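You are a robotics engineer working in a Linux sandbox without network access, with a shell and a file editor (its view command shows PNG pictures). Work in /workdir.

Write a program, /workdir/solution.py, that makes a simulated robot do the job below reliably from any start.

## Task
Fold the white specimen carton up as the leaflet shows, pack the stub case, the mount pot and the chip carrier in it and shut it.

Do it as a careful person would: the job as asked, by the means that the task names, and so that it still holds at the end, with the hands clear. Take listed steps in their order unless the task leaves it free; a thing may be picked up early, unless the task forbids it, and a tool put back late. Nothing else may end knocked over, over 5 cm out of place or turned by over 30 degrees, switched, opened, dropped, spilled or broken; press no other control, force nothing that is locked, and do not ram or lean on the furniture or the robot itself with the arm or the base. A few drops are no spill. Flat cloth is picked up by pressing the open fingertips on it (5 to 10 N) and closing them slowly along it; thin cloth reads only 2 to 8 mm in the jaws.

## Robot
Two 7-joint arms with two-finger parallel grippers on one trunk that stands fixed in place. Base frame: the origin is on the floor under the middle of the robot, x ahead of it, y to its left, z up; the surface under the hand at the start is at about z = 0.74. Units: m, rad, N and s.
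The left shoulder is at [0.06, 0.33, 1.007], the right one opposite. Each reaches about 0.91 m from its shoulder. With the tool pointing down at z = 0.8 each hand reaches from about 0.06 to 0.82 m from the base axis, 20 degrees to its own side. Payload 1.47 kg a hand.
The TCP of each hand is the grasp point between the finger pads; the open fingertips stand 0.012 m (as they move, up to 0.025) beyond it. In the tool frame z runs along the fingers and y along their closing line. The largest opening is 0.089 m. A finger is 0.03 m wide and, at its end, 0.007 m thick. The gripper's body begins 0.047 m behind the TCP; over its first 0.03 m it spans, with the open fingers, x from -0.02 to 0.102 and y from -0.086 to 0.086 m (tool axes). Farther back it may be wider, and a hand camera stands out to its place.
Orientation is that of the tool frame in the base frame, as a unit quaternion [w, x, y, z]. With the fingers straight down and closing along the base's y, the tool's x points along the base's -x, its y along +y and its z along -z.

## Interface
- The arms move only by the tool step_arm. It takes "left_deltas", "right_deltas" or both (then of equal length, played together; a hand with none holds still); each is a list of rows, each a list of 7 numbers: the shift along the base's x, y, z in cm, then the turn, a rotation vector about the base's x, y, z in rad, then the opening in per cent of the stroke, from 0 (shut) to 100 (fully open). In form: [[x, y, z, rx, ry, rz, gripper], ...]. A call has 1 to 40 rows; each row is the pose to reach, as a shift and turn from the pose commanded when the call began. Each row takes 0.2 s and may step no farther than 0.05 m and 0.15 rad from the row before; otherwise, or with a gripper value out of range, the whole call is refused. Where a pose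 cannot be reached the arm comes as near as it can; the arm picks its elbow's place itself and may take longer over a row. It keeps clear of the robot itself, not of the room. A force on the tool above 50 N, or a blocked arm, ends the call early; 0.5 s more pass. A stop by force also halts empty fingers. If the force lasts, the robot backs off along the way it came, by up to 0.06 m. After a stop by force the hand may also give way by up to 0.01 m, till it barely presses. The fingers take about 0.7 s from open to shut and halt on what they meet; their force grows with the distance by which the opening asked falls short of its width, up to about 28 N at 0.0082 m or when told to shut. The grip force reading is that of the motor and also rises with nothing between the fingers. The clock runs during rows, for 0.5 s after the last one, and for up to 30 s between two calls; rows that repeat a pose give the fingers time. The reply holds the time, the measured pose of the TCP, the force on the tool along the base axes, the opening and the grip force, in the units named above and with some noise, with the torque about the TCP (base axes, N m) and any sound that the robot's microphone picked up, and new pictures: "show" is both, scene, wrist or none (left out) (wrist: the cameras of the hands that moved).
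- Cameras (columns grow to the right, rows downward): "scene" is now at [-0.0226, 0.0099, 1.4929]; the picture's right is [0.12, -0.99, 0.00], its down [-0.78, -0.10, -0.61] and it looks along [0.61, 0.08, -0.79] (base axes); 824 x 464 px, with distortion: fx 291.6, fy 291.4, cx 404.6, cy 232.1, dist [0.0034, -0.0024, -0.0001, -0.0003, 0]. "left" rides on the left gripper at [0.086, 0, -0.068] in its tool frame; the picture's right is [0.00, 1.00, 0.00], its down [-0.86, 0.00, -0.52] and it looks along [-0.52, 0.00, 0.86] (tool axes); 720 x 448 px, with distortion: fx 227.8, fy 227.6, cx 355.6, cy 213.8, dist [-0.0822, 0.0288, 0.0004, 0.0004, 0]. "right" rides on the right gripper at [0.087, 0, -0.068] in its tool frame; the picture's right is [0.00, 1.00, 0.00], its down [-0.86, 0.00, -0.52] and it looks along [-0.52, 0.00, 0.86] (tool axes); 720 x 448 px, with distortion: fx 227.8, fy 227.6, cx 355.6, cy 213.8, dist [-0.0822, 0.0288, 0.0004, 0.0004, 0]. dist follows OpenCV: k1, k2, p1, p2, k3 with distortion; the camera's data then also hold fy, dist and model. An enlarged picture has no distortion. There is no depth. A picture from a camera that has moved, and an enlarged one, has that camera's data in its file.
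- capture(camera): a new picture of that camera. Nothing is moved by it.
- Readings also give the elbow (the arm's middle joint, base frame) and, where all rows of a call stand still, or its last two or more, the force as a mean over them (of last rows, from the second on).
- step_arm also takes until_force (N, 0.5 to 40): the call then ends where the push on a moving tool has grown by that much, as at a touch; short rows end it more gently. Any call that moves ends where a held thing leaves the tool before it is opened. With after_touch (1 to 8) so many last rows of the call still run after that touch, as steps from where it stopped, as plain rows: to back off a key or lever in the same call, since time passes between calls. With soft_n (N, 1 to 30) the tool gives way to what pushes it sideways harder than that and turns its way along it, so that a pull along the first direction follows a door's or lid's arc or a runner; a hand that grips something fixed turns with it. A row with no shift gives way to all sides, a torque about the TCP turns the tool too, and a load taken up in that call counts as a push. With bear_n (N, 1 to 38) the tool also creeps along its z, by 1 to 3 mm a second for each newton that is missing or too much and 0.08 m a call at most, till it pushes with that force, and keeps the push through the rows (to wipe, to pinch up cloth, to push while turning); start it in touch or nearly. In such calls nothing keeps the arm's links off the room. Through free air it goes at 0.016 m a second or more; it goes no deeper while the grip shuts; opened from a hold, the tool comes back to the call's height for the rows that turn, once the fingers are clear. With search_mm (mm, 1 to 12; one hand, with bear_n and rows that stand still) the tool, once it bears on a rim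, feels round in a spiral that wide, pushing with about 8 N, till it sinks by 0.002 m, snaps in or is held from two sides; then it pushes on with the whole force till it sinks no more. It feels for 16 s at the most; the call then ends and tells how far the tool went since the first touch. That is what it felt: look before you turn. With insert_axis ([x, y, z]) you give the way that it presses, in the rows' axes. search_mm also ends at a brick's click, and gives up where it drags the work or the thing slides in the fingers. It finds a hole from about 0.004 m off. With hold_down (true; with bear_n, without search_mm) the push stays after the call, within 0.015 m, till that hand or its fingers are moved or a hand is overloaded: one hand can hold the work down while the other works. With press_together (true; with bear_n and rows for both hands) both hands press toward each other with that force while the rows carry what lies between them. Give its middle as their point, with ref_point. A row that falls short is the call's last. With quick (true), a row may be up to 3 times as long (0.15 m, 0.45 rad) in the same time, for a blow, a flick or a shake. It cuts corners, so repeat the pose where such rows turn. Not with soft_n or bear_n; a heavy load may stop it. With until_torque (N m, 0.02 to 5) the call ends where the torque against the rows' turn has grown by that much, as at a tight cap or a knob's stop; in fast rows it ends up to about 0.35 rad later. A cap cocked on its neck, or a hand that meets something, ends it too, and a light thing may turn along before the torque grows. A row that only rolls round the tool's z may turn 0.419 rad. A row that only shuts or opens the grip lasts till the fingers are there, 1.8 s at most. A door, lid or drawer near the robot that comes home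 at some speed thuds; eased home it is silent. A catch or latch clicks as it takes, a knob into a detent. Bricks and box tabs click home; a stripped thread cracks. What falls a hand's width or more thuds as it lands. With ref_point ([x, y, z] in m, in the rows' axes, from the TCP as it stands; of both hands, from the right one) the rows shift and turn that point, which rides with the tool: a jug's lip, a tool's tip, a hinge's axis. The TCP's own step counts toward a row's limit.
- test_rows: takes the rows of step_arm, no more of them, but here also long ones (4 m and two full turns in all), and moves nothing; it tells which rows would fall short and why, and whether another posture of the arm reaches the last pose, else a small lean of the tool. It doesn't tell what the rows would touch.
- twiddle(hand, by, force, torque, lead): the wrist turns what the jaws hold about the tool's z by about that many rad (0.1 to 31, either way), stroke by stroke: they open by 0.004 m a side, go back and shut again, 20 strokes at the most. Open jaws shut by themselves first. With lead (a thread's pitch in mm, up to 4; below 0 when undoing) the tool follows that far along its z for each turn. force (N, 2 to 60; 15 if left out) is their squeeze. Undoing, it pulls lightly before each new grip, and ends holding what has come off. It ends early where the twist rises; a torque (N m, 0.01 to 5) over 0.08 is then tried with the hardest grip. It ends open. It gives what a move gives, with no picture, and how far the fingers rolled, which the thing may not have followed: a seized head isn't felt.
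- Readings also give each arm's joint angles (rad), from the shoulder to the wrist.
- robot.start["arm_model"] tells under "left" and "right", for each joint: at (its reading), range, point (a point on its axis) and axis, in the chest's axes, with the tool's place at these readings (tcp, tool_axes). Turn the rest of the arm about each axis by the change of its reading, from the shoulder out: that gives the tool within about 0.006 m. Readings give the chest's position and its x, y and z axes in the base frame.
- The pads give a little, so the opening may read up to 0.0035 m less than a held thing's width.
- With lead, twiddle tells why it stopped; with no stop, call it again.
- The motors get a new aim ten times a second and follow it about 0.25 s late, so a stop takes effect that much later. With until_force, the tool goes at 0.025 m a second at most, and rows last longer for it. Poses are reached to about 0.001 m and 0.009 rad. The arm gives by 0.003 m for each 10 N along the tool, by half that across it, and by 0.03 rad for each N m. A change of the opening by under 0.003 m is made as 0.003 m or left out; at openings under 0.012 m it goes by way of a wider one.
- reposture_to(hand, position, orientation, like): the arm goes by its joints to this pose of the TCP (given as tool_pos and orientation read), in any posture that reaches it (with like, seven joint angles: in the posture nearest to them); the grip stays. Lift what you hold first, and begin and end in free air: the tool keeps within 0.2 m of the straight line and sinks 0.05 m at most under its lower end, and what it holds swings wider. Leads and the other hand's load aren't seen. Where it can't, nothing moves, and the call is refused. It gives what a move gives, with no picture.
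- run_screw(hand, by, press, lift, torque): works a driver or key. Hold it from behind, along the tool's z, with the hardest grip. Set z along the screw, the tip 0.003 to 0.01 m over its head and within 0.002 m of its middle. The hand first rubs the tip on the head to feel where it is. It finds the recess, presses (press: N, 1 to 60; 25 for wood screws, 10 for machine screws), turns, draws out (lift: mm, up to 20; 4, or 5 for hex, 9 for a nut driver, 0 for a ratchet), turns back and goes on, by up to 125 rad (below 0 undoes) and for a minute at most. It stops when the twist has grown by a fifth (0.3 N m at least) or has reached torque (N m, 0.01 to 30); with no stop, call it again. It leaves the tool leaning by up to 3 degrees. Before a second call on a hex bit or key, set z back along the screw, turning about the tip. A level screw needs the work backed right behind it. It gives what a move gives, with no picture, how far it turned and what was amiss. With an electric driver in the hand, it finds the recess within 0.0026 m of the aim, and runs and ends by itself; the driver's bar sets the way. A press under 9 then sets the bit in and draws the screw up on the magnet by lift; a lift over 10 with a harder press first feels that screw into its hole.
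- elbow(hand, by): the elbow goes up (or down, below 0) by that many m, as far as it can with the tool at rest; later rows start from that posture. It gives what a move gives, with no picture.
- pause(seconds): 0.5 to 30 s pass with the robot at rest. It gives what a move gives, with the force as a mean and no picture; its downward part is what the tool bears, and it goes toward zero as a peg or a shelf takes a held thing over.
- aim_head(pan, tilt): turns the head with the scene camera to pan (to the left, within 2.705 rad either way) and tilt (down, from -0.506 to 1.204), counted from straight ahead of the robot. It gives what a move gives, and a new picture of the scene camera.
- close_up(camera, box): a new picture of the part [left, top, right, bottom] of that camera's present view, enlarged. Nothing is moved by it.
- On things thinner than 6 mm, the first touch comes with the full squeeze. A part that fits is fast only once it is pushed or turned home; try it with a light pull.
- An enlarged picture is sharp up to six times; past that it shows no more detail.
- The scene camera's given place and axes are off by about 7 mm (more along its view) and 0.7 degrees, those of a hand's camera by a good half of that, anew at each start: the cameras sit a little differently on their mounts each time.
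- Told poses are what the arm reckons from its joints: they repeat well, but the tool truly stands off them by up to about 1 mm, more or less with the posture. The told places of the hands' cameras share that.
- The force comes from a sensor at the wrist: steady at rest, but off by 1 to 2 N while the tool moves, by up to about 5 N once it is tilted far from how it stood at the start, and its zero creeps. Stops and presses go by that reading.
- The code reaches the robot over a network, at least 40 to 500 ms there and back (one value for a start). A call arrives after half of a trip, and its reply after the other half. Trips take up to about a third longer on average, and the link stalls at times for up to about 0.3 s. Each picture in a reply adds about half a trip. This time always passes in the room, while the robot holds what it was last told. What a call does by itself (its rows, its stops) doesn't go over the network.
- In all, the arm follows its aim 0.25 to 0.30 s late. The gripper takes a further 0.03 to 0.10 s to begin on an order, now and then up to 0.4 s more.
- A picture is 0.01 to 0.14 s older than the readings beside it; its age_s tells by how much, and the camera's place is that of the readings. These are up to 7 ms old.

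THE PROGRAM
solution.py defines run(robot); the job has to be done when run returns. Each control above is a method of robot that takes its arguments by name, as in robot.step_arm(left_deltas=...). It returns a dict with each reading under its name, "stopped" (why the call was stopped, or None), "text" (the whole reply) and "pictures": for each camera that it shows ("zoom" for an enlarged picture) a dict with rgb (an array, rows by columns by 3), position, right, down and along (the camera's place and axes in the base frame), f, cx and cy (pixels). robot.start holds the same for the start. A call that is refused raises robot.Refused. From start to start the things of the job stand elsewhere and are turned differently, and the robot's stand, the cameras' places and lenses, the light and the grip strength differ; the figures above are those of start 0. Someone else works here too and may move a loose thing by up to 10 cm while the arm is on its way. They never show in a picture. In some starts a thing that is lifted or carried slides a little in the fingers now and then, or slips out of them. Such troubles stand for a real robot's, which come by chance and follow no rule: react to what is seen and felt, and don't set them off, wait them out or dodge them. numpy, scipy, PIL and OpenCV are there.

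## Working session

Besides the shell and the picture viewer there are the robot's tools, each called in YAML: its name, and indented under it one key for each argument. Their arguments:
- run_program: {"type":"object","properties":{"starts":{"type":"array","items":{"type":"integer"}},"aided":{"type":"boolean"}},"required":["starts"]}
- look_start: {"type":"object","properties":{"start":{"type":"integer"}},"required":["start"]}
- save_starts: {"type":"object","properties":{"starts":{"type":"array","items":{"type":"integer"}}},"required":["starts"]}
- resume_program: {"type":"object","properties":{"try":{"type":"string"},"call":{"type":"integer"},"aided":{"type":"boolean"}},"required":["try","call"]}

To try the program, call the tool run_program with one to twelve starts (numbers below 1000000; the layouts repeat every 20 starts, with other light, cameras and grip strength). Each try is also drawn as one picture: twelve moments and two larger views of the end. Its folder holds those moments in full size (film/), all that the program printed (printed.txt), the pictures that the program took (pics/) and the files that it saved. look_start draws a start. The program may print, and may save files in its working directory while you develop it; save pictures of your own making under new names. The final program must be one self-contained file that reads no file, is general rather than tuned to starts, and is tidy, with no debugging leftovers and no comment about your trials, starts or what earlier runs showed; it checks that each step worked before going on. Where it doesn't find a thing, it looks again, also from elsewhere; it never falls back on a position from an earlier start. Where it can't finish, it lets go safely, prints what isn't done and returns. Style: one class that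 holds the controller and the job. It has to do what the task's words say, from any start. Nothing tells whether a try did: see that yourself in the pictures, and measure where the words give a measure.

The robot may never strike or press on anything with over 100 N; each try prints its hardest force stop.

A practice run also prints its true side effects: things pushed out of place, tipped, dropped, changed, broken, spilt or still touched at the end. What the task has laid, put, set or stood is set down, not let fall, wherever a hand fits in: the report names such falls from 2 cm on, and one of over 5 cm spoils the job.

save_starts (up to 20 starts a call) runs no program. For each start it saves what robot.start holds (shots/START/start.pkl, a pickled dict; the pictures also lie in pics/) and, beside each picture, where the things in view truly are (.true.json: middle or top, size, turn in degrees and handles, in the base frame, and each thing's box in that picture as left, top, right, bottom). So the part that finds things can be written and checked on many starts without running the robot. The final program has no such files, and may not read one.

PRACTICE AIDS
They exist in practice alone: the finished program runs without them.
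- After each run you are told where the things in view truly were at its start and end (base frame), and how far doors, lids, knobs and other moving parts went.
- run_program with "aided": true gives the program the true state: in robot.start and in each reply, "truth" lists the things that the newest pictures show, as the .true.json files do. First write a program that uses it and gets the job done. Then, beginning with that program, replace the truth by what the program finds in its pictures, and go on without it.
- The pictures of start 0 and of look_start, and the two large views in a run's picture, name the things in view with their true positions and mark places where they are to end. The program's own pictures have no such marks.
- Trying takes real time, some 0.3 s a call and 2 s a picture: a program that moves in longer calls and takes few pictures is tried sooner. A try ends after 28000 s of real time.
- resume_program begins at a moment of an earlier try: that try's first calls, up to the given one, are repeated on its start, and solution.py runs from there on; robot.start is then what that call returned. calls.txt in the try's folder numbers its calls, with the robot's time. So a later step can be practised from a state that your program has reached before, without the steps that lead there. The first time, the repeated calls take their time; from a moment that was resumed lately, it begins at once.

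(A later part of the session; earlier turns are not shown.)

run_program:
  starts: [11,13,15,16,17,18,19,4,10]
  aided: true

```text
start 11: the program ran to its end; ended at 707 s after 422 calls; force stops 0; side effects: none; picture: runs/057_start11/film.png
truly, at the start (base frame, m): white specimen carton middle [0.368, 0.107, 0.741], turned 13.0 degrees; stub case middle [0.587, 0.155, 0.75], turned 26.0 degrees; white specimen carton inside top [0.367, 0.109, 0.743], turned 13.0 degrees; mount pot middle [0.601, 0.013, 0.75], turned 68.0 degrees; chip carrier middle [0.54, -0.122, 0.749], turned -73.0 degrees; white specimen carton inner wall middle [0.403, -0.049, 0.741], turned to 0.0 degrees (shut 90.0, open 0.0); white specimen carton wall top middle [0.397, -0.022, 0.741], turned to 0.0 degrees (shut 90.0, open 0.0); white specimen carton front wall middle [0.391, 0.004, 0.741], turned to -0.0 degrees (shut 90.0, open 0.0); white specimen carton right front ear middle [0.494, 0.026, 0.741], turned to -0.0 degrees (shut 90.0, open 0.0); white specimen carton right back ear middle [0.447, 0.233, 0.741], turned to 0.0 degrees (shut 90.0, open 0.0); white specimen carton back wall middle [0.344, 0.211, 0.741], turned to 0.0 degrees (shut 90.0, open 0.0); white specimen carton left front ear middle [0.289, -0.021, 0.741], turned to -0.0 degrees (shut 90.0, open 0.0); white specimen carton right lid wing middle [0.414, 0.333, 0.741], turned to 0.0 degrees (shut 90.0, open 0.0); white specimen carton lid middle [0.322, 0.309, 0.741], turned to 0.0 degrees (shut 90.0, open 0.0); white specimen carton right side middle [0.471, 0.131, 0.741], turned to -0.0 degrees (shut 90.0, open 0.0); white specimen carton left back ear middle [0.242, 0.187, 0.741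], turned to 0.0 degrees (shut 90.0, open 0.0)
truly, at the end (base frame, m): white specimen carton middle [0.367, -0.077, 0.741], turned 0.0 degrees; stub case middle [0.333, -0.079, 0.753], turned 90.0 degrees; white specimen carton inside top [0.367, -0.076, 0.743], turned 0.0 degrees; mount pot middle [0.401, -0.05, 0.753], turned 149.0 degrees; chip carrier middle [0.401, -0.102, 0.752], turned -90.0 degrees; new target middle [0.49, -0.37, 0.759], turned -90.0 degrees; white specimen carton wall top middle [0.367, -0.156, 0.789], turned to 93.6 degrees (shut 90.0, open 0.0); white specimen carton front wall middle [0.367, -0.159, 0.766], turned to 89.4 degrees (shut 90.0, open 0.0); white specimen carton inner wall middle [0.367, -0.152, 0.765], turned to 85.6 degrees (shut 90.0, open 0.0); white specimen carton lid flap middle [0.367, -0.147, 0.764], turned to 85.1 degrees (shut 90.0, open 0.0); white specimen carton right front ear middle [0.42, -0.155, 0.766], turned to 89.6 degrees (shut 90.0, open 0.0); white specimen carton lid middle [0.367, -0.07, 0.787], turned to 94.6 degrees (shut 90.0, open 0.0); white specimen carton left side middle [0.285, -0.078, 0.766], turned to 89.6 degrees (shut 90.0, open 0.0); white specimen carton left lid wing middle [0.29, -0.073, 0.768], turned to 90.4 degrees (shut 90.0, open 0.0); white specimen carton right side middle [0.448, -0.077, 0.766], turned to 89.6 degrees (shut 90.0, open 0.0); white specimen carton right lid wing middle [0.443, -0.072, 0.768], turned to 90.9 degrees (shut 90.0, open 0.0)
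truly, parts that move: white specimen carton inner wall turns from 90 (shut) to 0 (open) degrees: 0 at the start, 0 to 109.5 on the way, 85.6 at the end; white specimen carton wall top turns from 90 (shut) to 0 (open) degrees: 0 at the start, -0.1 to 98.3 on the way, 93.6 at the end; white specimen carton front wall turns from 90 (shut) to 0 (open) degrees: -0 at the start, -1.5 to 92.5 on the way, 89.4 at the end; white specimen carton right front ear turns from 90 (shut) to 0 (open) degrees: -0 at the start, -3.5 to 156.2 on the way, 89.6 at the end; white specimen carton right back ear turns from 90 (shut) to 0 (open) degrees: 0 at the start, -3.5 to 172 on the way, 89.4 at the end; white specimen carton back wall turns from 90 (shut) to 0 (open) degrees: 0 at the start, -1.5 to 90.9 on the way, 87.5 at the end; white specimen carton left front ear turns from 90 (shut) to 0 (open) degrees: -0 at the start, -2 to 156.7 on the way, 89.6 at the end; white specimen carton right lid wing turns from 90 (shut) to 0 (open) degrees: 0 at the start, 0 to 172 on the way, 90.9 at the end
The carton is packed and shut.

start 13: the program ran to its end; ended at 834 s after 402 calls; force stops 0; side effects: none; picture: runs/057_start13/film.png
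truly, at the start (base frame, m): white specimen carton middle [0.603, -0.215, 0.741], turned 25.0 degrees; stub case middle [0.748, -0.017, 0.75], turned -81.0 degrees; white specimen carton inside top [0.602, -0.213, 0.743], turned 25.0 degrees; mount pot middle [0.61, 0.181, 0.75], turned 155.0 degrees; chip carrier middle [0.67, 0.084, 0.749], turned 23.0 degrees; white specimen carton lid flap middle [0.476, 0.059, 0.741], turned to -0.0 degrees (shut 90.0, open 0.0); white specimen carton left side middle [0.507, -0.259, 0.741], turned to -0.0 degrees (shut 90.0, open 0.0); white specimen carton left back ear middle [0.463, -0.164, 0.741], turned to 0.0 degrees (shut 90.0, open 0.0); white specimen carton left front ear middle [0.553, -0.357, 0.741], turned to -0.0 degrees (shut 90.0, open 0.0); white specimen carton lid middle [0.516, -0.028, 0.741], turned to 0.0 degrees (shut 90.0, open 0.0); white specimen carton right lid wing middle [0.601, 0.015, 0.741], turned to 0.0 degrees (shut 90.0, open 0.0); white specimen carton left lid wing middle [0.428, -0.065, 0.741], turned to 0.0 degrees (shut 90.0, open 0.0); white specimen carton back wall middle [0.559, -0.119, 0.741], turned to 0.0 degrees (shut 90.0, open 0.0); white specimen carton front wall middle [0.648, -0.311, 0.741], turned to -0.0 degrees (shut 90.0, open 0.0); white specimen carton wall top middle [0.659, -0.335, 0.741], turned to 0.0 degrees (shut 90.0, open 0.0); white specimen carton inner wall middle [0.671, -0.36, 0.741], turned to 0.0 degrees (shut 90.0, open 0.0)
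truly, at the end (base frame, m): white specimen carton middle [0.52, -0.129, 0.741], turned 7.0 degrees; stub case middle [0.487, -0.131, 0.753], turned -83.0 degrees; white specimen carton inside top [0.52, -0.127, 0.743], turned 7.0 degrees; mount pot middle [0.552, -0.097, 0.753], turned 162.0 degrees; chip carrier middle [0.558, -0.151, 0.752], turned 7.0 degrees; white specimen carton left front ear middle [0.478, -0.213, 0.766], turned to 89.6 degrees (shut 90.0, open 0.0); white specimen carton wall top middle [0.53, -0.207, 0.79], turned to 83.5 degrees (shut 90.0, open 0.0); white specimen carton left side middle [0.439, -0.139, 0.766], turned to 89.3 degrees (shut 90.0, open 0.0); white specimen carton front wall middle [0.53, -0.21, 0.766], turned to 89.4 degrees (shut 90.0, open 0.0); white specimen carton left lid wing middle [0.444, -0.134, 0.771], turned to 91.6 degrees (shut 90.0, open 0.0); white specimen carton inner wall middle [0.529, -0.203, 0.767], turned to 95.6 degrees (shut 90.0, open 0.0); white specimen carton lid flap middle [0.529, -0.199, 0.769], turned to 87.1 degrees (shut 90.0, open 0.0); white specimen carton lid middle [0.52, -0.122, 0.789], turned to 92.6 degrees (shut 90.0, open 0.0); white specimen carton right front ear middle [0.582, -0.201, 0.766], turned to 89.6 degrees (shut 90.0, open 0.0); new target middle [0.64, -0.47, 0.759], turned -90.0 degrees; white specimen carton left back ear middle [0.457, -0.059, 0.766], turned to 91.3 degrees (shut 90.0, open 0.0)
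truly, parts that move: white specimen carton lid flap turns from 90 (shut) to 0 (open) degrees: -0 at the start, -0 to 137.6 on the way, 87.1 at the end; white specimen carton left side turns from 90 (shut) to 0 (open) degrees: -0 at the start, -0 to 134.7 on the way, 89.3 at the end; white specimen carton left back ear turns from 90 (shut) to 0 (open) degrees: 0 at the start, -1.4 to 172 on the way, 91.3 at the end; white specimen carton left front ear turns from 90 (shut) to 0 (open) degrees: -0 at the start, -1.4 to 156.8 on the way, 89.6 at the end; white specimen carton lid turns from 90 (shut) to 0 (open) degrees: 0 at the start, -0.3 to 92.6 on the way, 92.6 at the end; white specimen carton right lid wing turns from 90 (shut) to 0 (open) degrees: 0 at the start, 0 to 169.1 on the way, 90.8 at the end; white specimen carton left lid wing turns from 90 (shut) to 0 (open) degrees: 0 at the start, 0 to 171.1 on the way, 91.6 at the end; white specimen carton back wall turns from 90 (shut) to 0 (open) degrees: 0 at the start, -1.4 to 90.9 on the way, 87.6 at the end
The carton is packed and shut.

start 15: the program ran to its end; ended at 829 s after 403 calls; force stops 0; side effects: none; picture: runs/057_start15/film.png
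truly, at the start (base frame, m): white specimen carton middle [0.375, 0.007, 0.741], turned 15.0 degrees; stub case middle [0.536, 0.253, 0.75], turned 140.0 degrees; white specimen carton inside top [0.374, 0.008, 0.743], turned 15.0 degrees; mount pot middle [0.597, 0.146, 0.75], turned 46.0 degrees; chip carrier middle [0.599, -0.081, 0.749], turned -163.0 degrees; white specimen carton wall top middle [0.41, -0.122, 0.741], turned to 0.0 degrees (shut 90.0, open 0.0); white specimen carton inner wall middle [0.417, -0.148, 0.741], turned to 0.0 degrees (shut 90.0, open 0.0); white specimen carton front wall middle [0.403, -0.095, 0.741], turned to -0.0 degrees (shut 90.0, open 0.0); white specimen carton right front ear middle [0.505, -0.069, 0.741], turned to -0.0 degrees (shut 90.0, open 0.0); white specimen carton left front ear middle [0.301, -0.124, 0.741], turned to -0.0 degrees (shut 90.0, open 0.0); white specimen carton right side middle [0.477, 0.034, 0.741], turned to -0.0 degrees (shut 90.0, open 0.0); white specimen carton left side middle [0.273, -0.021, 0.741], turned to 0.0 degrees (shut 90.0, open 0.0); new target middle [0.54, -0.32, 0.759], turned -90.0 degrees; white specimen carton right lid wing middle [0.412, 0.234, 0.741], turned to 0.0 degrees (shut 90.0, open 0.0); white specimen carton lid middle [0.321, 0.206, 0.741], turned to 0.0 degrees (shut 90.0, open 0.0); white specimen carton right back ear middle [0.449, 0.136, 0.741], turned to 0.0 degrees (shut 90.0, open 0.0)
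truly, at the end (base frame, m): white specimen carton middle [0.413, -0.093, 0.741], turned 2.0 degrees; stub case middle [0.379, -0.094, 0.753], turned 92.0 degrees; white specimen carton inside top [0.413, -0.091, 0.743], turned 2.0 degrees; mount pot middle [0.447, -0.064, 0.753], turned 54.0 degrees; chip carrier middle [0.448, -0.117, 0.752], turned -178.0 degrees; white specimen carton wall top middle [0.415, -0.171, 0.789], turned to 93.5 degrees (shut 90.0, open 0.0); white specimen carton front wall middle [0.415, -0.175, 0.766], turned to 89.4 degrees (shut 90.0, open 0.0); new target middle [0.54, -0.32, 0.759], turned -90.0 degrees; white specimen carton inner wall middle [0.415, -0.167, 0.765], turned to 85.6 degrees (shut 90.0, open 0.0); white specimen carton lid flap middle [0.415, -0.163, 0.765], turned to 85.6 degrees (shut 90.0, open 0.0); white specimen carton right front ear middle [0.468, -0.169, 0.766], turned to 89.6 degrees (shut 90.0, open 0.0); white specimen carton left side middle [0.331, -0.096, 0.766], turned to 89.6 degrees (shut 90.0, open 0.0); white specimen carton left lid wing middle [0.336, -0.091, 0.769], turned to 91.0 degrees (shut 90.0, open 0.0); white specimen carton lid middle [0.412, -0.086, 0.787], turned to 94.1 degrees (shut 90.0, open 0.0); white specimen carton right lid wing middle [0.489, -0.086, 0.769], turned to 92.3 degrees (shut 90.0, open 0.0); white specimen carton right side middle [0.494, -0.09, 0.766], turned to 89.6 degrees (shut 90.0, open 0.0)
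truly, parts that move: white specimen carton wall top turns from 90 (shut) to 0 (open) degrees: 0 at the start, -0.2 to 97.8 on the way, 93.5 at the end; white specimen carton inner wall turns from 90 (shut) to 0 (open) degrees: 0 at the start, 0 to 109.8 on the way, 85.6 at the end; white specimen carton front wall turns from 90 (shut) to 0 (open) degrees: -0 at the start, -3.1 to 91 on the way, 89.4 at the end; white specimen carton right front ear turns from 90 (shut) to 0 (open) degrees: -0 at the start, -4.2 to 156.3 on the way, 89.6 at the end; white specimen carton left front ear turns from 90 (shut) to 0 (open) degrees: -0 at the start, -2.6 to 156.1 on the way, 89.6 at the end; white specimen carton right side turns from 90 (shut) to 0 (open) degrees: -0 at the start, -0 to 136.8 on the way, 89.6 at the end; white specimen carton left side turns from 90 (shut) to 0 (open) degrees: 0 at the start, 0 to 135.9 on the way, 89.6 at the end; white specimen carton right lid wing turns from 90 (shut) to 0 (open) degrees: 0 at the start, 0 to 172 on the way, 92.3 at the end
The carton is packed and shut.

start 16: the program ran to its end; ended at 669 s after 402 calls; force stops 0; side effects: none; picture: runs/057_start16/film.png
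truly, at the start (base frame, m): white specimen carton middle [0.379, -0.017, 0.741], turned -3.0 degrees; stub case middle [0.562, 0.034, 0.75], turned 101.0 degrees; white specimen carton inside top [0.379, -0.015, 0.743], turned -3.0 degrees; mount pot middle [0.564, 0.224, 0.75], turned 45.0 degrees; chip carrier middle [0.548, -0.122, 0.749], turned -89.0 degrees; white specimen carton lid middle [0.389, 0.189, 0.741], turned to 0.0 degrees (shut 90.0, open 0.0); white specimen carton right lid wing middle [0.484, 0.188, 0.741], turned to 0.0 degrees (shut 90.0, open 0.0); white specimen carton back wall middle [0.384, 0.089, 0.741], turned to 0.0 degrees (shut 90.0, open 0.0); white specimen carton right back ear middle [0.489, 0.083, 0.741], turned to 0.0 degrees (shut 90.0, open 0.0); white specimen carton lid flap middle [0.394, 0.285, 0.741], turned to -0.0 degrees (shut 90.0, open 0.0); white specimen carton left lid wing middle [0.294, 0.197, 0.741], turned to 0.0 degrees (shut 90.0, open 0.0); white specimen carton right front ear middle [0.479, -0.129, 0.741], turned to -0.0 degrees (shut 90.0, open 0.0); white specimen carton wall top middle [0.372, -0.15, 0.741], turned to 0.0 degrees (shut 90.0, open 0.0); white specimen carton inner wall middle [0.371, -0.176, 0.741], turned to 0.0 degrees (shut 90.0, open 0.0); white specimen carton front wall middle [0.373, -0.122, 0.741], turned to -0.0 degrees (shut 90.0, open 0.0); white specimen carton left back ear middle [0.279, 0.094, 0.741], turned to 0.0 degrees (shut 90.0, open 0.0)
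truly, at the end (base frame, m): white specimen carton middle [0.383, -0.078, 0.741], turned 3.0 degrees; stub case middle [0.349, -0.081, 0.753], turned 94.0 degrees; white specimen carton inside top [0.383, -0.077, 0.743], turned 3.0 degrees; mount pot middle [0.415, -0.047, 0.753], turned 129.0 degrees; chip carrier middle [0.418, -0.1, 0.752], turned -176.0 degrees; new target middle [0.49, -0.42, 0.759], turned -90.0 degrees; white specimen carton wall top middle [0.387, -0.157, 0.789], turned to 93.9 degrees (shut 90.0, open 0.0); white specimen carton front wall middle [0.388, -0.16, 0.766], turned to 89.4 degrees (shut 90.0, open 0.0); white specimen carton inner wall middle [0.387, -0.153, 0.765], turned to 85.2 degrees (shut 90.0, open 0.0); white specimen carton lid flap middle [0.387, -0.148, 0.764], turned to 85.1 degrees (shut 90.0, open 0.0); white specimen carton right front ear middle [0.44, -0.153, 0.766], turned to 89.6 degrees (shut 90.0, open 0.0); white specimen carton left side middle [0.301, -0.083, 0.766], turned to 89.7 degrees (shut 90.0, open 0.0); white specimen carton left lid wing middle [0.306, -0.078, 0.768], turned to 90.1 degrees (shut 90.0, open 0.0); white specimen carton lid middle [0.382, -0.071, 0.786], turned to 94.6 degrees (shut 90.0, open 0.0); white specimen carton right side middle [0.464, -0.073, 0.766], turned to 89.7 degrees (shut 90.0, open 0.0); white specimen carton right lid wing middle [0.459, -0.069, 0.768], turned to 91.9 degrees (shut 90.0, open 0.0)
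truly, parts that move: white specimen carton lid turns from 90 (shut) to 0 (open) degrees: 0 at the start, -0.3 to 94.6 on the way, 94.6 at the end; white specimen carton right lid wing turns from 90 (shut) to 0 (open) degrees: 0 at the start, 0 to 172 on the way, 91.9 at the end; white specimen carton back wall turns from 90 (shut) to 0 (open) degrees: 0 at the start, -1.2 to 90.9 on the way, 87.7 at the end; white specimen carton right back ear turns from 90 (shut) to 0 (open) degrees: 0 at the start, -2.7 to 172 on the way, 90.9 at the end; white specimen carton lid flap turns from 90 (shut) to 0 (open) degrees: -0 at the start, -0 to 137.2 on the way, 85.1 at the end; white specimen carton left lid wing turns from 90 (shut) to 0 (open) degrees: 0 at the start, 0 to 170 on the way, 90.1 at the end; white specimen carton right front ear turns from 90 (shut) to 0 (open) degrees: -0 at the start, -2.8 to 156.3 on the way, 89.6 at the end; white specimen carton wall top turns from 90 (shut) to 0 (open) degrees: 0 at the start, -0.1 to 98.2 on the way, 93.9 at the end
The carton is packed and shut.

start 17: the program ran to its end; ended at 734 s after 410 calls; force stops 0; side effects: none; picture: runs/057_start17/film.png
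truly, at the start (base frame, m): white specimen carton middle [0.55, -0.048, 0.741], turned 7.0 degrees; stub case middle [0.736, 0.12, 0.75], turned -154.0 degrees; white specimen carton inside top [0.55, -0.046, 0.743], turned 7.0 degrees; mount pot middle [0.735, 0.031, 0.75], turned -167.0 degrees; chip carrier middle [0.762, -0.096, 0.749], turned 130.0 degrees; white specimen carton left lid wing middle [0.429, 0.148, 0.741], turned to 0.0 degrees (shut 90.0, open 0.0); white specimen carton left front ear middle [0.459, -0.168, 0.741], turned to -0.0 degrees (shut 90.0, open 0.0); white specimen carton lid middle [0.525, 0.157, 0.741], turned to 0.0 degrees (shut 90.0, open 0.0); white specimen carton left back ear middle [0.433, 0.043, 0.741], turned to 0.0 degrees (shut 90.0, open 0.0); white specimen carton left side middle [0.446, -0.061, 0.741], turned to -0.0 degrees (shut 90.0, open 0.0); white specimen carton lid flap middle [0.512, 0.252, 0.741], turned to -0.0 degrees (shut 90.0, open 0.0); white specimen carton back wall middle [0.537, 0.057, 0.741], turned to 0.0 degrees (shut 90.0, open 0.0); white specimen carton front wall middle [0.564, -0.153, 0.741], turned to -0.0 degrees (shut 90.0, open 0.0); white specimen carton wall top middle [0.567, -0.18, 0.741], turned to 0.0 degrees (shut 90.0, open 0.0); white specimen carton inner wall middle [0.571, -0.207, 0.741], turned to 0.0 degrees (shut 90.0, open 0.0); white specimen carton right lid wing middle [0.619, 0.172, 0.741], turned to 0.0 degrees (shut 90.0, open 0.0)
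truly, at the end (base frame, m): white specimen carton middle [0.54, -0.119, 0.741], turned -2.0 degrees; stub case middle [0.506, -0.116, 0.753], turned -92.0 degrees; white specimen carton inside top [0.54, -0.117, 0.743], turned -2.0 degrees; mount pot middle [0.576, -0.093, 0.753], turned 166.0 degrees; chip carrier middle [0.572, -0.144, 0.752], turned 178.0 degrees; white specimen carton left front ear middle [0.485, -0.195, 0.766], turned to 89.6 degrees (shut 90.0, open 0.0); white specimen carton wall top middle [0.537, -0.197, 0.79], turned to 84.6 degrees (shut 90.0, open 0.0); white specimen carton front wall middle [0.537, -0.201, 0.766], turned to 89.4 degrees (shut 90.0, open 0.0); white specimen carton inner wall middle [0.537, -0.193, 0.766], turned to 94.5 degrees (shut 90.0, open 0.0); white specimen carton lid flap middle [0.537, -0.189, 0.769], turned to 86.9 degrees (shut 90.0, open 0.0); white specimen carton left side middle [0.458, -0.116, 0.766], turned to 89.3 degrees (shut 90.0, open 0.0); white specimen carton left lid wing middle [0.463, -0.112, 0.771], turned to 89.8 degrees (shut 90.0, open 0.0); white specimen carton right front ear middle [0.59, -0.199, 0.766], turned to 89.6 degrees (shut 90.0, open 0.0); white specimen carton lid middle [0.54, -0.112, 0.789], turned to 92.8 degrees (shut 90.0, open 0.0); new target middle [0.69, -0.42, 0.759], turned -90.0 degrees; white specimen carton left back ear middle [0.488, -0.039, 0.766], turned to 90.8 degrees (shut 90.0, open 0.0)
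truly, parts that move: white specimen carton left lid wing turns from 90 (shut) to 0 (open) degrees: 0 at the start, 0 to 170.4 on the way, 89.8 at the end; white specimen carton left front ear turns from 90 (shut) to 0 (open) degrees: -0 at the start, -3.8 to 157.1 on the way, 89.6 at the end; white specimen carton lid turns from 90 (shut) to 0 (open) degrees: 0 at the start, -0.2 to 92.8 on the way, 92.8 at the end; white specimen carton left back ear turns from 90 (shut) to 0 (open) degrees: 0 at the start, -3.8 to 172 on the way, 90.8 at the end; white specimen carton left side turns from 90 (shut) to 0 (open) degrees: -0 at the start, -0 to 136.6 on the way, 89.3 at the end; white specimen carton lid flap turns from 90 (shut) to 0 (open) degrees: -0 at the start, -0 to 136 on the way, 86.9 at the end; white specimen carton back wall turns from 90 (shut) to 0 (open) degrees: 0 at the start, -1.2 to 90.9 on the way, 87.5 at the end; white specimen carton front wall turns from 90 (shut) to 0 (open) degrees: -0 at the start, -1 to 95.8 on the way, 89.4 at the end
The carton is packed and shut.

start 18: the program ran to its end; ended at 782 s after 418 calls; force stops 0; side effects: none; picture: runs/057_start18/film.png
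truly, at the start (base frame, m): white specimen carton middle [0.382, -0.023, 0.741], turned 9.0 degrees; stub case middle [0.615, 0.123, 0.75], turned 120.0 degrees; white specimen carton inside top [0.381, -0.022, 0.743], turned 9.0 degrees; mount pot middle [0.516, -0.23, 0.75], turned 88.0 degrees; chip carrier middle [0.614, -0.146, 0.749], turned -75.0 degrees; white specimen carton inner wall middle [0.407, -0.181, 0.741], turned to 0.0 degrees (shut 90.0, open 0.0); white specimen carton wall top middle [0.403, -0.155, 0.741], turned to 0.0 degrees (shut 90.0, open 0.0); white specimen carton front wall middle [0.399, -0.128, 0.741], turned to -0.0 degrees (shut 90.0, open 0.0); white specimen carton right front ear middle [0.503, -0.113, 0.741], turned to -0.0 degrees (shut 90.0, open 0.0); white specimen carton left front ear middle [0.295, -0.146, 0.741], turned to -0.0 degrees (shut 90.0, open 0.0); white specimen carton right back ear middle [0.469, 0.097, 0.741], turned to 0.0 degrees (shut 90.0, open 0.0); white specimen carton right lid wing middle [0.443, 0.198, 0.741], turned to 0.0 degrees (shut 90.0, open 0.0); white specimen carton back wall middle [0.365, 0.081, 0.741], turned to 0.0 degrees (shut 90.0, open 0.0); white specimen carton right side middle [0.486, -0.007, 0.741], turned to -0.0 degrees (shut 90.0, open 0.0); white specimen carton lid middle [0.349, 0.18, 0.741], turned to 0.0 degrees (shut 90.0, open 0.0); white specimen carton left side middle [0.277, -0.04, 0.741], turned to -0.0 degrees (shut 90.0, open 0.0)
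truly, at the end (base frame, m): white specimen carton middle [0.399, -0.067, 0.741], turned 3.0 degrees; stub case middle [0.366, -0.066, 0.753], turned 93.0 degrees; white specimen carton inside top [0.399, -0.066, 0.743], turned 3.0 degrees; mount pot middle [0.432, -0.035, 0.753], turned 81.0 degrees; chip carrier middle [0.435, -0.089, 0.752], turned -178.0 degrees; white specimen carton wall top middle [0.402, -0.146, 0.789], turned to 94.4 degrees (shut 90.0, open 0.0); white specimen carton front wall middle [0.402, -0.149, 0.766], turned to 89.4 degrees (shut 90.0, open 0.0); new target middle [0.54, -0.47, 0.759], turned -90.0 degrees; white specimen carton inner wall middle [0.402, -0.142, 0.765], turned to 84.7 degrees (shut 90.0, open 0.0); white specimen carton lid flap middle [0.402, -0.137, 0.765], turned to 85.5 degrees (shut 90.0, open 0.0); white specimen carton right front ear middle [0.454, -0.143, 0.766], turned to 89.6 degrees (shut 90.0, open 0.0); white specimen carton left side middle [0.317, -0.071, 0.766], turned to 89.7 degrees (shut 90.0, open 0.0); white specimen carton left lid wing middle [0.322, -0.066, 0.769], turned to 90.4 degrees (shut 90.0, open 0.0); white specimen carton lid middle [0.398, -0.06, 0.787], turned to 94.2 degrees (shut 90.0, open 0.0); white specimen carton right lid wing middle [0.475, -0.059, 0.769], turned to 91.9 degrees (shut 90.0, open 0.0); white specimen carton right side middle [0.48, -0.064, 0.766], turned to 89.7 degrees (shut 90.0, open 0.0)
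truly, parts that move: white specimen carton inner wall turns from 90 (shut) to 0 (open) degrees: 0 at the start, 0 to 107.1 on the way, 84.7 at the end; white specimen carton wall top turns from 90 (shut) to 0 (open) degrees: 0 at the start, -0.1 to 98.1 on the way, 94.4 at the end; white specimen carton front wall turns from 90 (shut) to 0 (open) degrees: -0 at the start, -2.1 to 90.8 on the way, 89.4 at the end; white specimen carton right front ear turns from 90 (shut) to 0 (open) degrees: -0 at the start, -2.6 to 157 on the way, 89.6 at the end; white specimen carton left front ear turns from 90 (shut) to 0 (open) degrees: -0 at the start, -1.9 to 154.9 on the way, 89.6 at the end; white specimen carton right back ear turns from 90 (shut) to 0 (open) degrees: 0 at the start, -2.6 to 172 on the way, 89.4 at the end; white specimen carton right lid wing turns from 90 (shut) to 0 (open) degrees: 0 at the start, 0 to 172 on the way, 91.9 at the end; white specimen carton back wall turns from 90 (shut) to 0 (open) degrees: 0 at the start, -1.4 to 90.9 on the way, 87.5 at the end
The carton is packed and shut.

start 19: the program ran to its end; ended at 662 s after 415 calls; force stops 0; side effects: none; picture: runs/057_start19/film.png
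truly, at the start (base frame, m): white specimen carton middle [0.368, 0.039, 0.741], turned 3.0 degrees; stub case middle [0.532, 0.246, 0.75], turned -94.0 degrees; white specimen carton inside top [0.368, 0.04, 0.743], turned 3.0 degrees; mount pot middle [0.558, 0.163, 0.75], turned 173.0 degrees; chip carrier middle [0.574, 0.09, 0.749], turned -87.0 degrees; white specimen carton lid flap middle [0.351, 0.34, 0.741], turned to -0.0 degrees (shut 90.0, open 0.0); white specimen carton right lid wing middle [0.451, 0.253, 0.741], turned to 0.0 degrees (shut 90.0, open 0.0); white specimen carton lid middle [0.356, 0.245, 0.741], turned to 0.0 degrees (shut 90.0, open 0.0); white specimen carton right front ear middle [0.48, -0.062, 0.741], turned to -0.0 degrees (shut 90.0, open 0.0); white specimen carton wall top middle [0.376, -0.094, 0.741], turned to 0.0 degrees (shut 90.0, open 0.0); white specimen carton inner wall middle [0.378, -0.121, 0.741], turned to 0.0 degrees (shut 90.0, open 0.0); white specimen carton front wall middle [0.374, -0.067, 0.741], turned to -0.0 degrees (shut 90.0, open 0.0); white specimen carton right side middle [0.474, 0.045, 0.741], turned to -0.0 degrees (shut 90.0, open 0.0); white specimen carton right back ear middle [0.467, 0.15, 0.741], turned to 0.0 degrees (shut 90.0, open 0.0); white specimen carton left lid wing middle [0.261, 0.242, 0.741], turned to 0.0 degrees (shut 90.0, open 0.0); white specimen carton back wall middle [0.362, 0.144, 0.741], turned to 0.0 degrees (shut 90.0, open 0.0)
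truly, at the end (base frame, m): white specimen carton middle [0.411, -0.11, 0.741], turned 4.0 degrees; stub case middle [0.378, -0.112, 0.753], turned -87.0 degrees; white specimen carton inside top [0.411, -0.108, 0.743], turned 4.0 degrees; mount pot middle [0.443, -0.078, 0.753], turned -139.0 degrees; chip carrier middle [0.447, -0.137, 0.752], turned 4.0 degrees; new target middle [0.49, -0.32, 0.759], turned -90.0 degrees; white specimen carton wall top middle [0.416, -0.188, 0.789], turned to 93.5 degrees (shut 90.0, open 0.0); white specimen carton left front ear middle [0.364, -0.192, 0.766], turned to 89.6 degrees (shut 90.0, open 0.0); white specimen carton front wall middle [0.416, -0.192, 0.766], turned to 89.4 degrees (shut 90.0, open 0.0); white specimen carton inner wall middle [0.416, -0.185, 0.765], turned to 85.6 degrees (shut 90.0, open 0.0); white specimen carton lid flap middle [0.416, -0.18, 0.764], turned to 85.0 degrees (shut 90.0, open 0.0); white specimen carton right front ear middle [0.468, -0.185, 0.766], turned to 89.6 degrees (shut 90.0, open 0.0); white specimen carton left side middle [0.33, -0.115, 0.766], turned to 89.6 degrees (shut 90.0, open 0.0); white specimen carton left lid wing middle [0.334, -0.11, 0.768], turned to 90.7 degrees (shut 90.0, open 0.0); white specimen carton lid middle [0.411, -0.103, 0.787], turned to 94.6 degrees (shut 90.0, open 0.0); white specimen carton right lid wing middle [0.488, -0.101, 0.768], turned to 90.9 degrees (shut 90.0, open 0.0)
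truly, parts that move: white specimen carton lid flap turns from 90 (shut) to 0 (open) degrees: -0 at the start, -0 to 136.6 on the way, 85 at the end; white specimen carton right lid wing turns from 90 (shut) to 0 (open) degrees: 0 at the start, 0 to 172 on the way, 90.9 at the end; white specimen carton lid turns from 90 (shut) to 0 (open) degrees: 0 at the start, -0.3 to 94.6 on the way, 94.6 at the end; white specimen carton right front ear turns from 90 (shut) to 0 (open) degrees: -0 at the start, -3.3 to 157.3 on the way, 89.6 at the end; white specimen carton wall top turns from 90 (shut) to 0 (open) degrees: 0 at the start, -0.2 to 98.2 on the way, 93.5 at the end; white specimen carton inner wall turns from 90 (shut) to 0 (open) degrees: 0 at the start, 0 to 109.8 on the way, 85.6 at the end; white specimen carton front wall turns from 90 (shut) to 0 (open) degrees: -0 at the start, -1.1 to 92 on the way, 89.4 at the end; white specimen carton right side turns from 90 (shut) to 0 (open) degrees: -0 at the start, -0 to 136.3 on the way, 89.6 at the end
The carton is packed and shut.

start 4: the program ran to its end; ended at 697 s after 403 calls; force stops 0; side effects: none; picture: runs/057_start4/film.png
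truly, at the start (base frame, m): white specimen carton middle [0.44, -0.132, 0.741], turned 3.0 degrees; stub case middle [0.576, 0.205, 0.75], turned -9.0 degrees; white specimen carton inside top [0.44, -0.13, 0.743], turned 3.0 degrees; mount pot middle [0.594, -0.085, 0.75], turned -149.0 degrees; chip carrier middle [0.62, -0.192, 0.749], turned -99.0 degrees; white specimen carton front wall middle [0.445, -0.238, 0.741], turned to -0.0 degrees (shut 90.0, open 0.0); white specimen carton wall top middle [0.447, -0.265, 0.741], turned to 0.0 degrees (shut 90.0, open 0.0); white specimen carton left front ear middle [0.34, -0.244, 0.741], turned to -0.0 degrees (shut 90.0, open 0.0); white specimen carton inner wall middle [0.448, -0.292, 0.741], turned to 0.0 degrees (shut 90.0, open 0.0); white specimen carton left side middle [0.335, -0.137, 0.741], turned to -0.0 degrees (shut 90.0, open 0.0); white specimen carton right front ear middle [0.551, -0.234, 0.741], turned to -0.0 degrees (shut 90.0, open 0.0); white specimen carton left lid wing middle [0.334, 0.072, 0.741], turned to 0.0 degrees (shut 90.0, open 0.0); white specimen carton right side middle [0.546, -0.127, 0.741], turned to -0.0 degrees (shut 90.0, open 0.0); white specimen carton lid middle [0.43, 0.074, 0.741], turned to 0.0 degrees (shut 90.0, open 0.0); white specimen carton lid flap middle [0.425, 0.17, 0.741], turned to -0.0 degrees (shut 90.0, open 0.0); white specimen carton back wall middle [0.435, -0.026, 0.741], turned to 0.0 degrees (shut 90.0, open 0.0)
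truly, at the end (base frame, m): white specimen carton middle [0.411, -0.103, 0.741], turned 1.0 degrees; stub case middle [0.376, -0.103, 0.753], turned 91.0 degrees; white specimen carton inside top [0.411, -0.101, 0.743], turned 1.0 degrees; mount pot middle [0.444, -0.072, 0.753], turned 126.0 degrees; chip carrier middle [0.445, -0.126, 0.752], turned -179.0 degrees; white specimen carton wall top middle [0.412, -0.181, 0.789], turned to 94.0 degrees (shut 90.0, open 0.0); white specimen carton front wall middle [0.412, -0.185, 0.766], turned to 89.4 degrees (shut 90.0, open 0.0); white specimen carton inner wall middle [0.412, -0.177, 0.765], turned to 85.1 degrees (shut 90.0, open 0.0); white specimen carton lid flap middle [0.412, -0.173, 0.768], turned to 86.3 degrees (shut 90.0, open 0.0); new target middle [0.54, -0.42, 0.759], turned -90.0 degrees; white specimen carton right front ear middle [0.464, -0.18, 0.766], turned to 89.6 degrees (shut 90.0, open 0.0); white specimen carton left side middle [0.329, -0.104, 0.766], turned to 89.7 degrees (shut 90.0, open 0.0); white specimen carton left lid wing middle [0.333, -0.1, 0.77], turned to 87.8 degrees (shut 90.0, open 0.0); white specimen carton lid middle [0.41, -0.096, 0.788], turned to 93.4 degrees (shut 90.0, open 0.0); white specimen carton right lid wing middle [0.488, -0.097, 0.77], turned to 89.3 degrees (shut 90.0, open 0.0); white specimen carton right side middle [0.492, -0.102, 0.766], turned to 89.7 degrees (shut 90.0, open 0.0)
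truly, parts that move: white specimen carton front wall turns from 90 (shut) to 0 (open) degrees: -0 at the start, -0.6 to 91.5 on the way, 89.4 at the end; white specimen carton wall top turns from 90 (shut) to 0 (open) degrees: 0 at the start, -0.1 to 98.2 on the way, 94 at the end; white specimen carton left front ear turns from 90 (shut) to 0 (open) degrees: -0 at the start, -0.2 to 157.3 on the way, 89.6 at the end; white specimen carton inner wall turns from 90 (shut) to 0 (open) degrees: 0 at the start, 0 to 109.4 on the way, 85.1 at the end; white specimen carton left side turns from 90 (shut) to 0 (open) degrees: -0 at the start, -0 to 134.2 on the way, 89.7 at the end; white specimen carton right front ear turns from 90 (shut) to 0 (open) degrees: -0 at the start, -3.2 to 156.4 on the way, 89.6 at the end; white specimen carton left lid wing turns from 90 (shut) to 0 (open) degrees: 0 at the start, 0 to 162.3 on the way, 87.8 at the end; white specimen carton right side turns from 90 (shut) to 0 (open) degrees: -0 at the start, -0 to 136.3 on the way, 89.7 at the end
The carton is packed and shut.

start 10: the program ran to its end; ended at 690 s after 420 calls; force stops 0; side effects: none; picture: runs/057_start10/film.png
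truly, at the start (base frame, m): white specimen carton middle [0.463, 0.0, 0.741], turned 25.0 degrees; stub case middle [0.66, -0.088, 0.75], turned -97.0 degrees; white specimen carton inside top [0.462, 0.001, 0.743], turned 25.0 degrees; mount pot middle [0.738, 0.072, 0.75], turned 153.0 degrees; chip carrier middle [0.745, -0.081, 0.749], turned -150.0 degrees; new target middle [0.64, -0.37, 0.759], turned -90.0 degrees; white specimen carton inner wall middle [0.53, -0.146, 0.741], turned to 0.0 degrees (shut 90.0, open 0.0); white specimen carton lid middle [0.377, 0.187, 0.741], turned to 0.0 degrees (shut 90.0, open 0.0); white specimen carton right lid wing middle [0.462, 0.23, 0.741], turned to 0.0 degrees (shut 90.0, open 0.0); white specimen carton wall top middle [0.519, -0.121, 0.741], turned to 0.0 degrees (shut 90.0, open 0.0); white specimen carton back wall middle [0.419, 0.096, 0.741], turned to 0.0 degrees (shut 90.0, open 0.0); white specimen carton right back ear middle [0.515, 0.139, 0.741], turned to 0.0 degrees (shut 90.0, open 0.0); white specimen carton lid flap middle [0.336, 0.274, 0.741], turned to -0.0 degrees (shut 90.0, open 0.0); white specimen carton front wall middle [0.507, -0.096, 0.741], turned to -0.0 degrees (shut 90.0, open 0.0); white specimen carton left lid wing middle [0.289, 0.15, 0.741], turned to 0.0 degrees (shut 90.0, open 0.0); white specimen carton left front ear middle [0.412, -0.142, 0.741], turned to -0.0 degrees (shut 90.0, open 0.0)
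truly, at the end (base frame, m): white specimen carton middle [0.454, -0.1, 0.741], turned 3.0 degrees; stub case middle [0.42, -0.099, 0.753], turned -87.0 degrees; white specimen carton inside top [0.454, -0.098, 0.743], turned 3.0 degrees; mount pot middle [0.488, -0.07, 0.753], turned -129.0 degrees; chip carrier middle [0.49, -0.123, 0.752], turned -87.0 degrees; white specimen carton wall top middle [0.458, -0.178, 0.789], turned to 92.5 degrees (shut 90.0, open 0.0); white specimen carton front wall middle [0.458, -0.181, 0.766], turned to 89.4 degrees (shut 90.0, open 0.0); white specimen carton inner wall middle [0.458, -0.174, 0.766], turned to 86.6 degrees (shut 90.0, open 0.0); white specimen carton lid flap middle [0.458, -0.17, 0.765], turned to 85.4 degrees (shut 90.0, open 0.0); white specimen carton right front ear middle [0.511, -0.175, 0.766], turned to 89.6 degrees (shut 90.0, open 0.0); white specimen carton left side middle [0.373, -0.104, 0.766], turned to 89.5 degrees (shut 90.0, open 0.0); white specimen carton left lid wing middle [0.377, -0.099, 0.769], turned to 89.8 degrees (shut 90.0, open 0.0); white specimen carton lid middle [0.454, -0.093, 0.787], turned to 94.3 degrees (shut 90.0, open 0.0); new target middle [0.64, -0.37, 0.759], turned -90.0 degrees; white specimen carton right lid wing middle [0.531, -0.091, 0.769], turned to 91.1 degrees (shut 90.0, open 0.0); white specimen carton right side middle [0.536, -0.096, 0.766], turned to 89.5 degrees (shut 90.0, open 0.0)
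truly, parts that move: white specimen carton inner wall turns from 90 (shut) to 0 (open) degrees: 0 at the start, 0 to 109.9 on the way, 86.6 at the end; white specimen carton lid turns from 90 (shut) to 0 (open) degrees: 0 at the start, -0.3 to 94.3 on the way, 94.3 at the end; white specimen carton right lid wing turns from 90 (shut) to 0 (open) degrees: 0 at the start, 0 to 172 on the way, 91.1 at the end; white specimen carton wall top turns from 90 (shut) to 0 (open) degrees: 0 at the start, -0.1 to 98.6 on the way, 92.5 at the end; white specimen carton back wall turns from 90 (shut) to 0 (open) degrees: 0 at the start, -1.7 to 90.8 on the way, 87.5 at the end; white specimen carton right back ear turns from 90 (shut) to 0 (open) degrees: 0 at the start, -2.7 to 172 on the way, 89.4 at the end; white specimen carton lid flap turns from 90 (shut) to 0 (open) degrees: -0 at the start, -0 to 136.7 on the way, 85.4 at the end; white specimen carton front wall turns from 90 (shut) to 0 (open) degrees: -0 at the start, -1.3 to 91.5 on the way, 89.4 at the end
The carton is packed and shut.
```

```bash
cd /workdir; for s in 13 17 16; do echo == $s; sed -n '/# roll the front/,/# fold the lid.s far/p' runs/057_start$s/log.txt | sed -E 's/ nbe.*fw/ fw/' ; done; grep -c FAILED runs/057_*/log.txt
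```

```text
== 13
# roll the front wall over and lock its tabs c163
  fit r22 q1.00 [-0.2, -1.1, -0.0] 
  fit r23 q0.99 [0.1, -1.2, -0.2] 
front up    c187 t372 L[-3,47,51] F[0,0,0] w0 R[0,-60,63] F[-2,0,5] w0 | 0,-0,-0.2 t0 ns=72 fs=72 nfe=107 ffe=107 fw=95 wt=11 iw=51
squared     c189 t386 L[1,77,44] F[0,0,5] w56 R[0,-61,63] F[-1,-2,5] w0 | 0,1,-0.2 t0 ns=85 fs=85 nfe=105 ffe=108 fw=92 wt=14 iw=55
closed      c190 t389 L[1,77,44] F[0,-1,4] w56 R[0,-49,54] F[1,0,3] w0 | 1,3,0.1 t0 ns=85 fs=86 nfe=89 ffe=90 fw=88 wt=28 iw=69
opened      c191 t392 L[1,76,44] F[0,0,4] w56 R[0,-69,58] F[1,1,2] w42 | 1,3,0.1 t0 ns=85 fs=86 nfe=89 ffe=89 fw=87 wt=28 iw=74
tilted      c192 t394 L[1,76,44] F[1,0,4] w56 R[0,-65,38] F[-1,1,4] w43 | 1,3,0.1 t0 ns=86 fs=86 nfe=91 ffe=90 fw=90 wt=29 iw=77
150         c193 t397 L[1,76,44] F[1,0,3] w56 R[0,-69,20] F[0,4,4] w28 | 1,2,-0.1 t0 ns=86 fs=87 nfe=90 ffe=90 fw=90 wt=30 iw=118
held        c199 t413 L[2,23,3] F[-1,0,35] w0 R[1,-72,20] F[2,-2,1] w27 | 2,-3,-0.0 t0 ns=86 fs=86 nfe=90 ffe=90 fw=90 wt=25 iw=122
low         c200 t418 L[2,23,3] F[-1,0,35] w0 R[44,-73,12] F[-3,-2,4] w25 | 2,-3,0.1 t0 ns=87 fs=87 nfe=90 ffe=90 fw=90 wt=34 iw=124
pinch 9.3   c201 t422 L[2,23,3] F[-1,0,36] w0 R[43,-81,13] F[0,-3,-6] w9 | 2,-3,0.2 t0 ns=88 fs=88 nfe=90 ffe=90 fw=91 wt=58 iw=122
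turned      c203 t429 L[-60,60,95] F[0,0,0] w0 R[45,-79,15] F[0,0,-1] w9 | 4,-0,0.4 t0 ns=88 fs=88 nfe=90 ffe=90 fw=90 wt=59 iw=120
press 0     c210 t441 L[-60,-80,53] F[0,0,25] w0 R[45,-79,13] F[3,-1,-2] w9 | 4,-1,0.8 t0 ns=88 fs=88 nfe=90 ffe=90 fw=90 wt=61 iw=118
loose 13.3  c211 t443 L[-60,-80,53] F[1,0,24] w0 R[45,-77,15] F[0,1,0] w13 | 4,-1,0.8 t0 ns=88 fs=88 nfe=90 ffe=90 fw=90 wt=69 iw=106
gap 9.3 27  c212 t445 L[-60,-79,52] F[0,0,25] w0 R[45,-79,14] F[2,-1,1] w9 | 4,-1,0.8 t0 ns=88 fs=88 nfe=90 ffe=90 fw=90 wt=74 iw=106
  ! heard: click, click
loose 13.3  c213 t447 L[-60,-78,51] F[0,1,25] w0 R[45,-78,14] F[1,0,0] w13 | 4,-1,0.8 t0 ns=89 fs=89 nfe=90 ffe=90 fw=90 wt=83 iw=96
free        c214 t448 L[-60,-78,51] F[0,1,25] w0 R[45,-78,15] F[1,0,0] w22 | 4,-1,0.8 t0 ns=89 fs=89 nfe=90 ffe=90 fw=90 wt=85 iw=96
clicked 2   c217 t455 L[-60,99,120] F[0,0,0] w0 R[45,-78,93] F[0,0,0] w40 | 4,-1,0.8 t0 ns=89 fs=89 nfe=90 ffe=90 fw=89 wt=84 iw=96
# fold the lid's far wing c220
== 17
# roll the front wall over and lock its tabs c163
  fit r22 q0.97 [0.6, -0.7, -0.3] 
  fit r23 q0.91 [0.6, -0.8, -0.2] 
front up    c187 t316 L[-3,47,50] F[0,0,0] w0 R[0,-60,63] F[0,-1,4] w0 | 1,0,-0.4 t0 ns=71 fs=71 nfe=108 ffe=108 fw=96 wt=12 iw=48
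squared     c189 t325 L[2,77,45] F[0,0,5] w59 R[0,-61,63] F[0,-3,4] w0 | 1,0,-0.1 t0 ns=83 fs=83 nfe=110 ffe=109 fw=92 wt=16 iw=52
closed      c190 t328 L[2,77,44] F[0,-1,3] w59 R[-1,-48,54] F[0,1,3] w0 | 1,3,-0.3 t0 ns=85 fs=85 nfe=92 ffe=92 fw=90 wt=35 iw=59
opened      c191 t330 L[1,77,44] F[0,0,3] w59 R[0,-68,58] F[-1,1,3] w42 | 1,3,-0.3 t0 ns=85 fs=85 nfe=89 ffe=89 fw=88 wt=36 iw=64
tilted      c192 t332 L[1,77,44] F[0,0,3] w59 R[0,-64,39] F[1,0,3] w42 | 1,3,-0.3 t0 ns=85 fs=85 nfe=92 ffe=92 fw=91 wt=38 iw=65
150         c193 t335 L[1,77,43] F[0,-1,2] w59 R[0,-67,22] F[0,3,7] w27 | 1,3,-0.3 t0 ns=86 fs=86 nfe=90 ffe=90 fw=89 wt=45 iw=102
  !stop stopped in row 1 (right hand): the held thing left the tool; the commanded pose is now the measured one
held        c200 t349 L[2,23,2] F[0,-1,34] w0 R[1,-69,22] F[2,-2,0] w28 | 3,0,-0.4 t0 ns=86 fs=86 nfe=90 ffe=90 fw=89 wt=41 iw=105
low         c201 t354 L[2,24,2] F[0,-1,34] w0 R[44,-71,13] F[-3,-3,4] w24 | 3,1,-0.1 t0 ns=87 fs=87 nfe=90 ffe=90 fw=90 wt=40 iw=120
pinch 9.2   c202 t358 L[2,24,2] F[0,-1,34] w0 R[44,-78,16] F[-2,-4,-6] w9 | 3,1,-0.1 t0 ns=88 fs=88 nfe=90 ffe=90 fw=91 wt=58 iw=122
turned      c204 t364 L[-60,61,95] F[0,0,0] w0 R[45,-76,16] F[0,0,-1] w9 | 4,3,0.2 t1 ns=88 fs=88 nfe=90 ffe=90 fw=90 wt=59 iw=120 bw=-1
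press 0     c211 t375 L[-59,-76,53] F[0,1,26] w0 R[45,-76,16] F[3,-1,-3] w9 | 4,2,0.3 t0 ns=88 fs=88 nfe=90 ffe=90 fw=90 wt=61 iw=119
loose 13.3  c212 t376 L[-60,-76,52] F[1,0,25] w0 R[45,-76,17] F[0,0,0] w13 | 4,2,0.3 t0 ns=88 fs=88 nfe=90 ffe=90 fw=90 wt=70 iw=107
gap 9.2 28  c213 t378 L[-60,-76,51] F[0,1,24] w0 R[45,-76,17] F[-1,-1,1] w9 | 4,2,0.4 t0 ns=88 fs=88 nfe=90 ffe=90 fw=90 wt=73 iw=108
  ! heard: click, click
loose 13.3  c214 t380 L[-60,-75,51] F[0,2,25] w0 R[45,-75,17] F[0,0,0] w13 | 4,2,0.4 t0 ns=89 fs=89 nfe=90 ffe=90 fw=90 wt=83 iw=97
free        c215 t381 L[-60,-75,50] F[0,2,25] w0 R[46,-76,17] F[0,0,0] w23 | 4,2,0.4 t0 ns=89 fs=89 nfe=90 ffe=90 fw=90 wt=84 iw=96
clicked 2   c218 t387 L[-60,100,121] F[0,0,0] w0 R[45,-75,95] F[0,0,0] w40 | 4,2,0.4 t0 ns=89 fs=89 nfe=90 ffe=90 fw=89 wt=85 iw=94
# fold the lid's far wing c221
== 16
# roll the front wall over and lock its tabs c163
  fit r22 q1.00 [-0.9, -1.3, 0.2] 
  fit r23 q1.00 [-0.9, -1.2, 0.1] 
front up    c187 t298 L[-2,47,57] F[0,0,0] w0 R[0,-59,63] F[-1,-1,3] w0 | -1,-0,0.3 t0 ns=72 fs=72 nfe=114 ffe=113 fw=94 wt=48 iw=8
squared     c189 t307 L[1,75,44] F[0,0,4] w58 R[0,-60,62] F[1,-2,2] w0 | -1,1,0.2 t0 ns=87 fs=88 nfe=91 ffe=91 fw=91 wt=53 iw=9
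closed      c190 t310 L[1,76,43] F[0,-1,4] w58 R[0,-50,54] F[0,0,1] w0 | -1,2,0.0 t0 ns=89 fs=90 nfe=90 ffe=90 fw=89 wt=78 iw=10
opened      c191 t312 L[1,76,43] F[0,0,4] w58 R[0,-70,59] F[0,1,2] w42 | -1,2,0.0 t0 ns=89 fs=90 nfe=89 ffe=89 fw=86 wt=83 iw=10
tilted      c192 t314 L[1,76,43] F[0,0,3] w58 R[0,-65,39] F[-1,-1,3] w45 | -1,2,0.0 t0 ns=89 fs=90 nfe=91 ffe=90 fw=90 wt=84 iw=10
150         c193 t317 L[1,76,43] F[0,-1,3] w58 R[1,-69,22] F[0,1,5] w27 | -1,2,0.3 t0 ns=90 fs=90 nfe=90 ffe=90 fw=90 wt=98 iw=48
held        c199 t330 L[1,24,3] F[2,-3,34] w0 R[0,-70,21] F[1,-1,1] w28 | -1,-1,0.0 t0 ns=90 fs=90 nfe=90 ffe=90 fw=90 wt=97 iw=48
low         c200 t335 L[1,24,3] F[2,-2,36] w0 R[43,-71,13] F[-6,-1,7] w26 | -1,-1,0.0 t0 ns=90 fs=90 nfe=90 ffe=90 fw=90 wt=97 iw=61
pinch 9.2   c201 t339 L[1,24,3] F[1,-2,36] w0 R[43,-79,14] F[-3,0,-6] w9 | -1,-1,0.3 t0 ns=88 fs=88 nfe=90 ffe=90 fw=90 wt=71 iw=109
turned      c203 t346 L[-60,60,96] F[0,0,0] w0 R[45,-78,16] F[0,0,-1] w9 | 2,1,0.2 t1 ns=88 fs=88 nfe=90 ffe=90 fw=90 wt=71 iw=109
press 0     c210 t357 L[-61,-79,53] F[-1,1,26] w0 R[46,-78,15] F[2,-2,-2] w9 | 2,-0,0.7 t1 ns=88 fs=88 nfe=90 ffe=90 fw=90 wt=73 iw=107
  ! heard: click, click
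loose 13.1  c211 t358 L[-60,-78,51] F[0,1,25] w0 R[45,-78,16] F[0,0,0] w13 | 2,-0,0.7 t0 ns=89 fs=89 nfe=90 ffe=90 fw=90 wt=91 iw=88
free        c212 t360 L[-60,-78,51] F[0,1,24] w0 R[46,-78,16] F[0,0,0] w22 | 2,-0,0.7 t0 ns=90 fs=90 nfe=90 ffe=90 fw=90 wt=93 iw=87
clicked 2   c215 t365 L[-61,99,120] F[0,0,0] w0 R[46,-78,94] F[0,0,0] w40 | 2,-0,0.7 t0 ns=90 fs=90 nfe=90 ffe=90 fw=89 wt=93 iw=86
# fold the lid's far wing c218
runs/057_start10/log.txt:0
runs/057_start11/log.txt:0
runs/057_start13/log.txt:0
runs/057_start15/log.txt:0
runs/057_start16/log.txt:0
runs/057_start17/log.txt:0
runs/057_start18/log.txt:0
runs/057_start19/log.txt:0
runs/057_start4/log.txt:0
```

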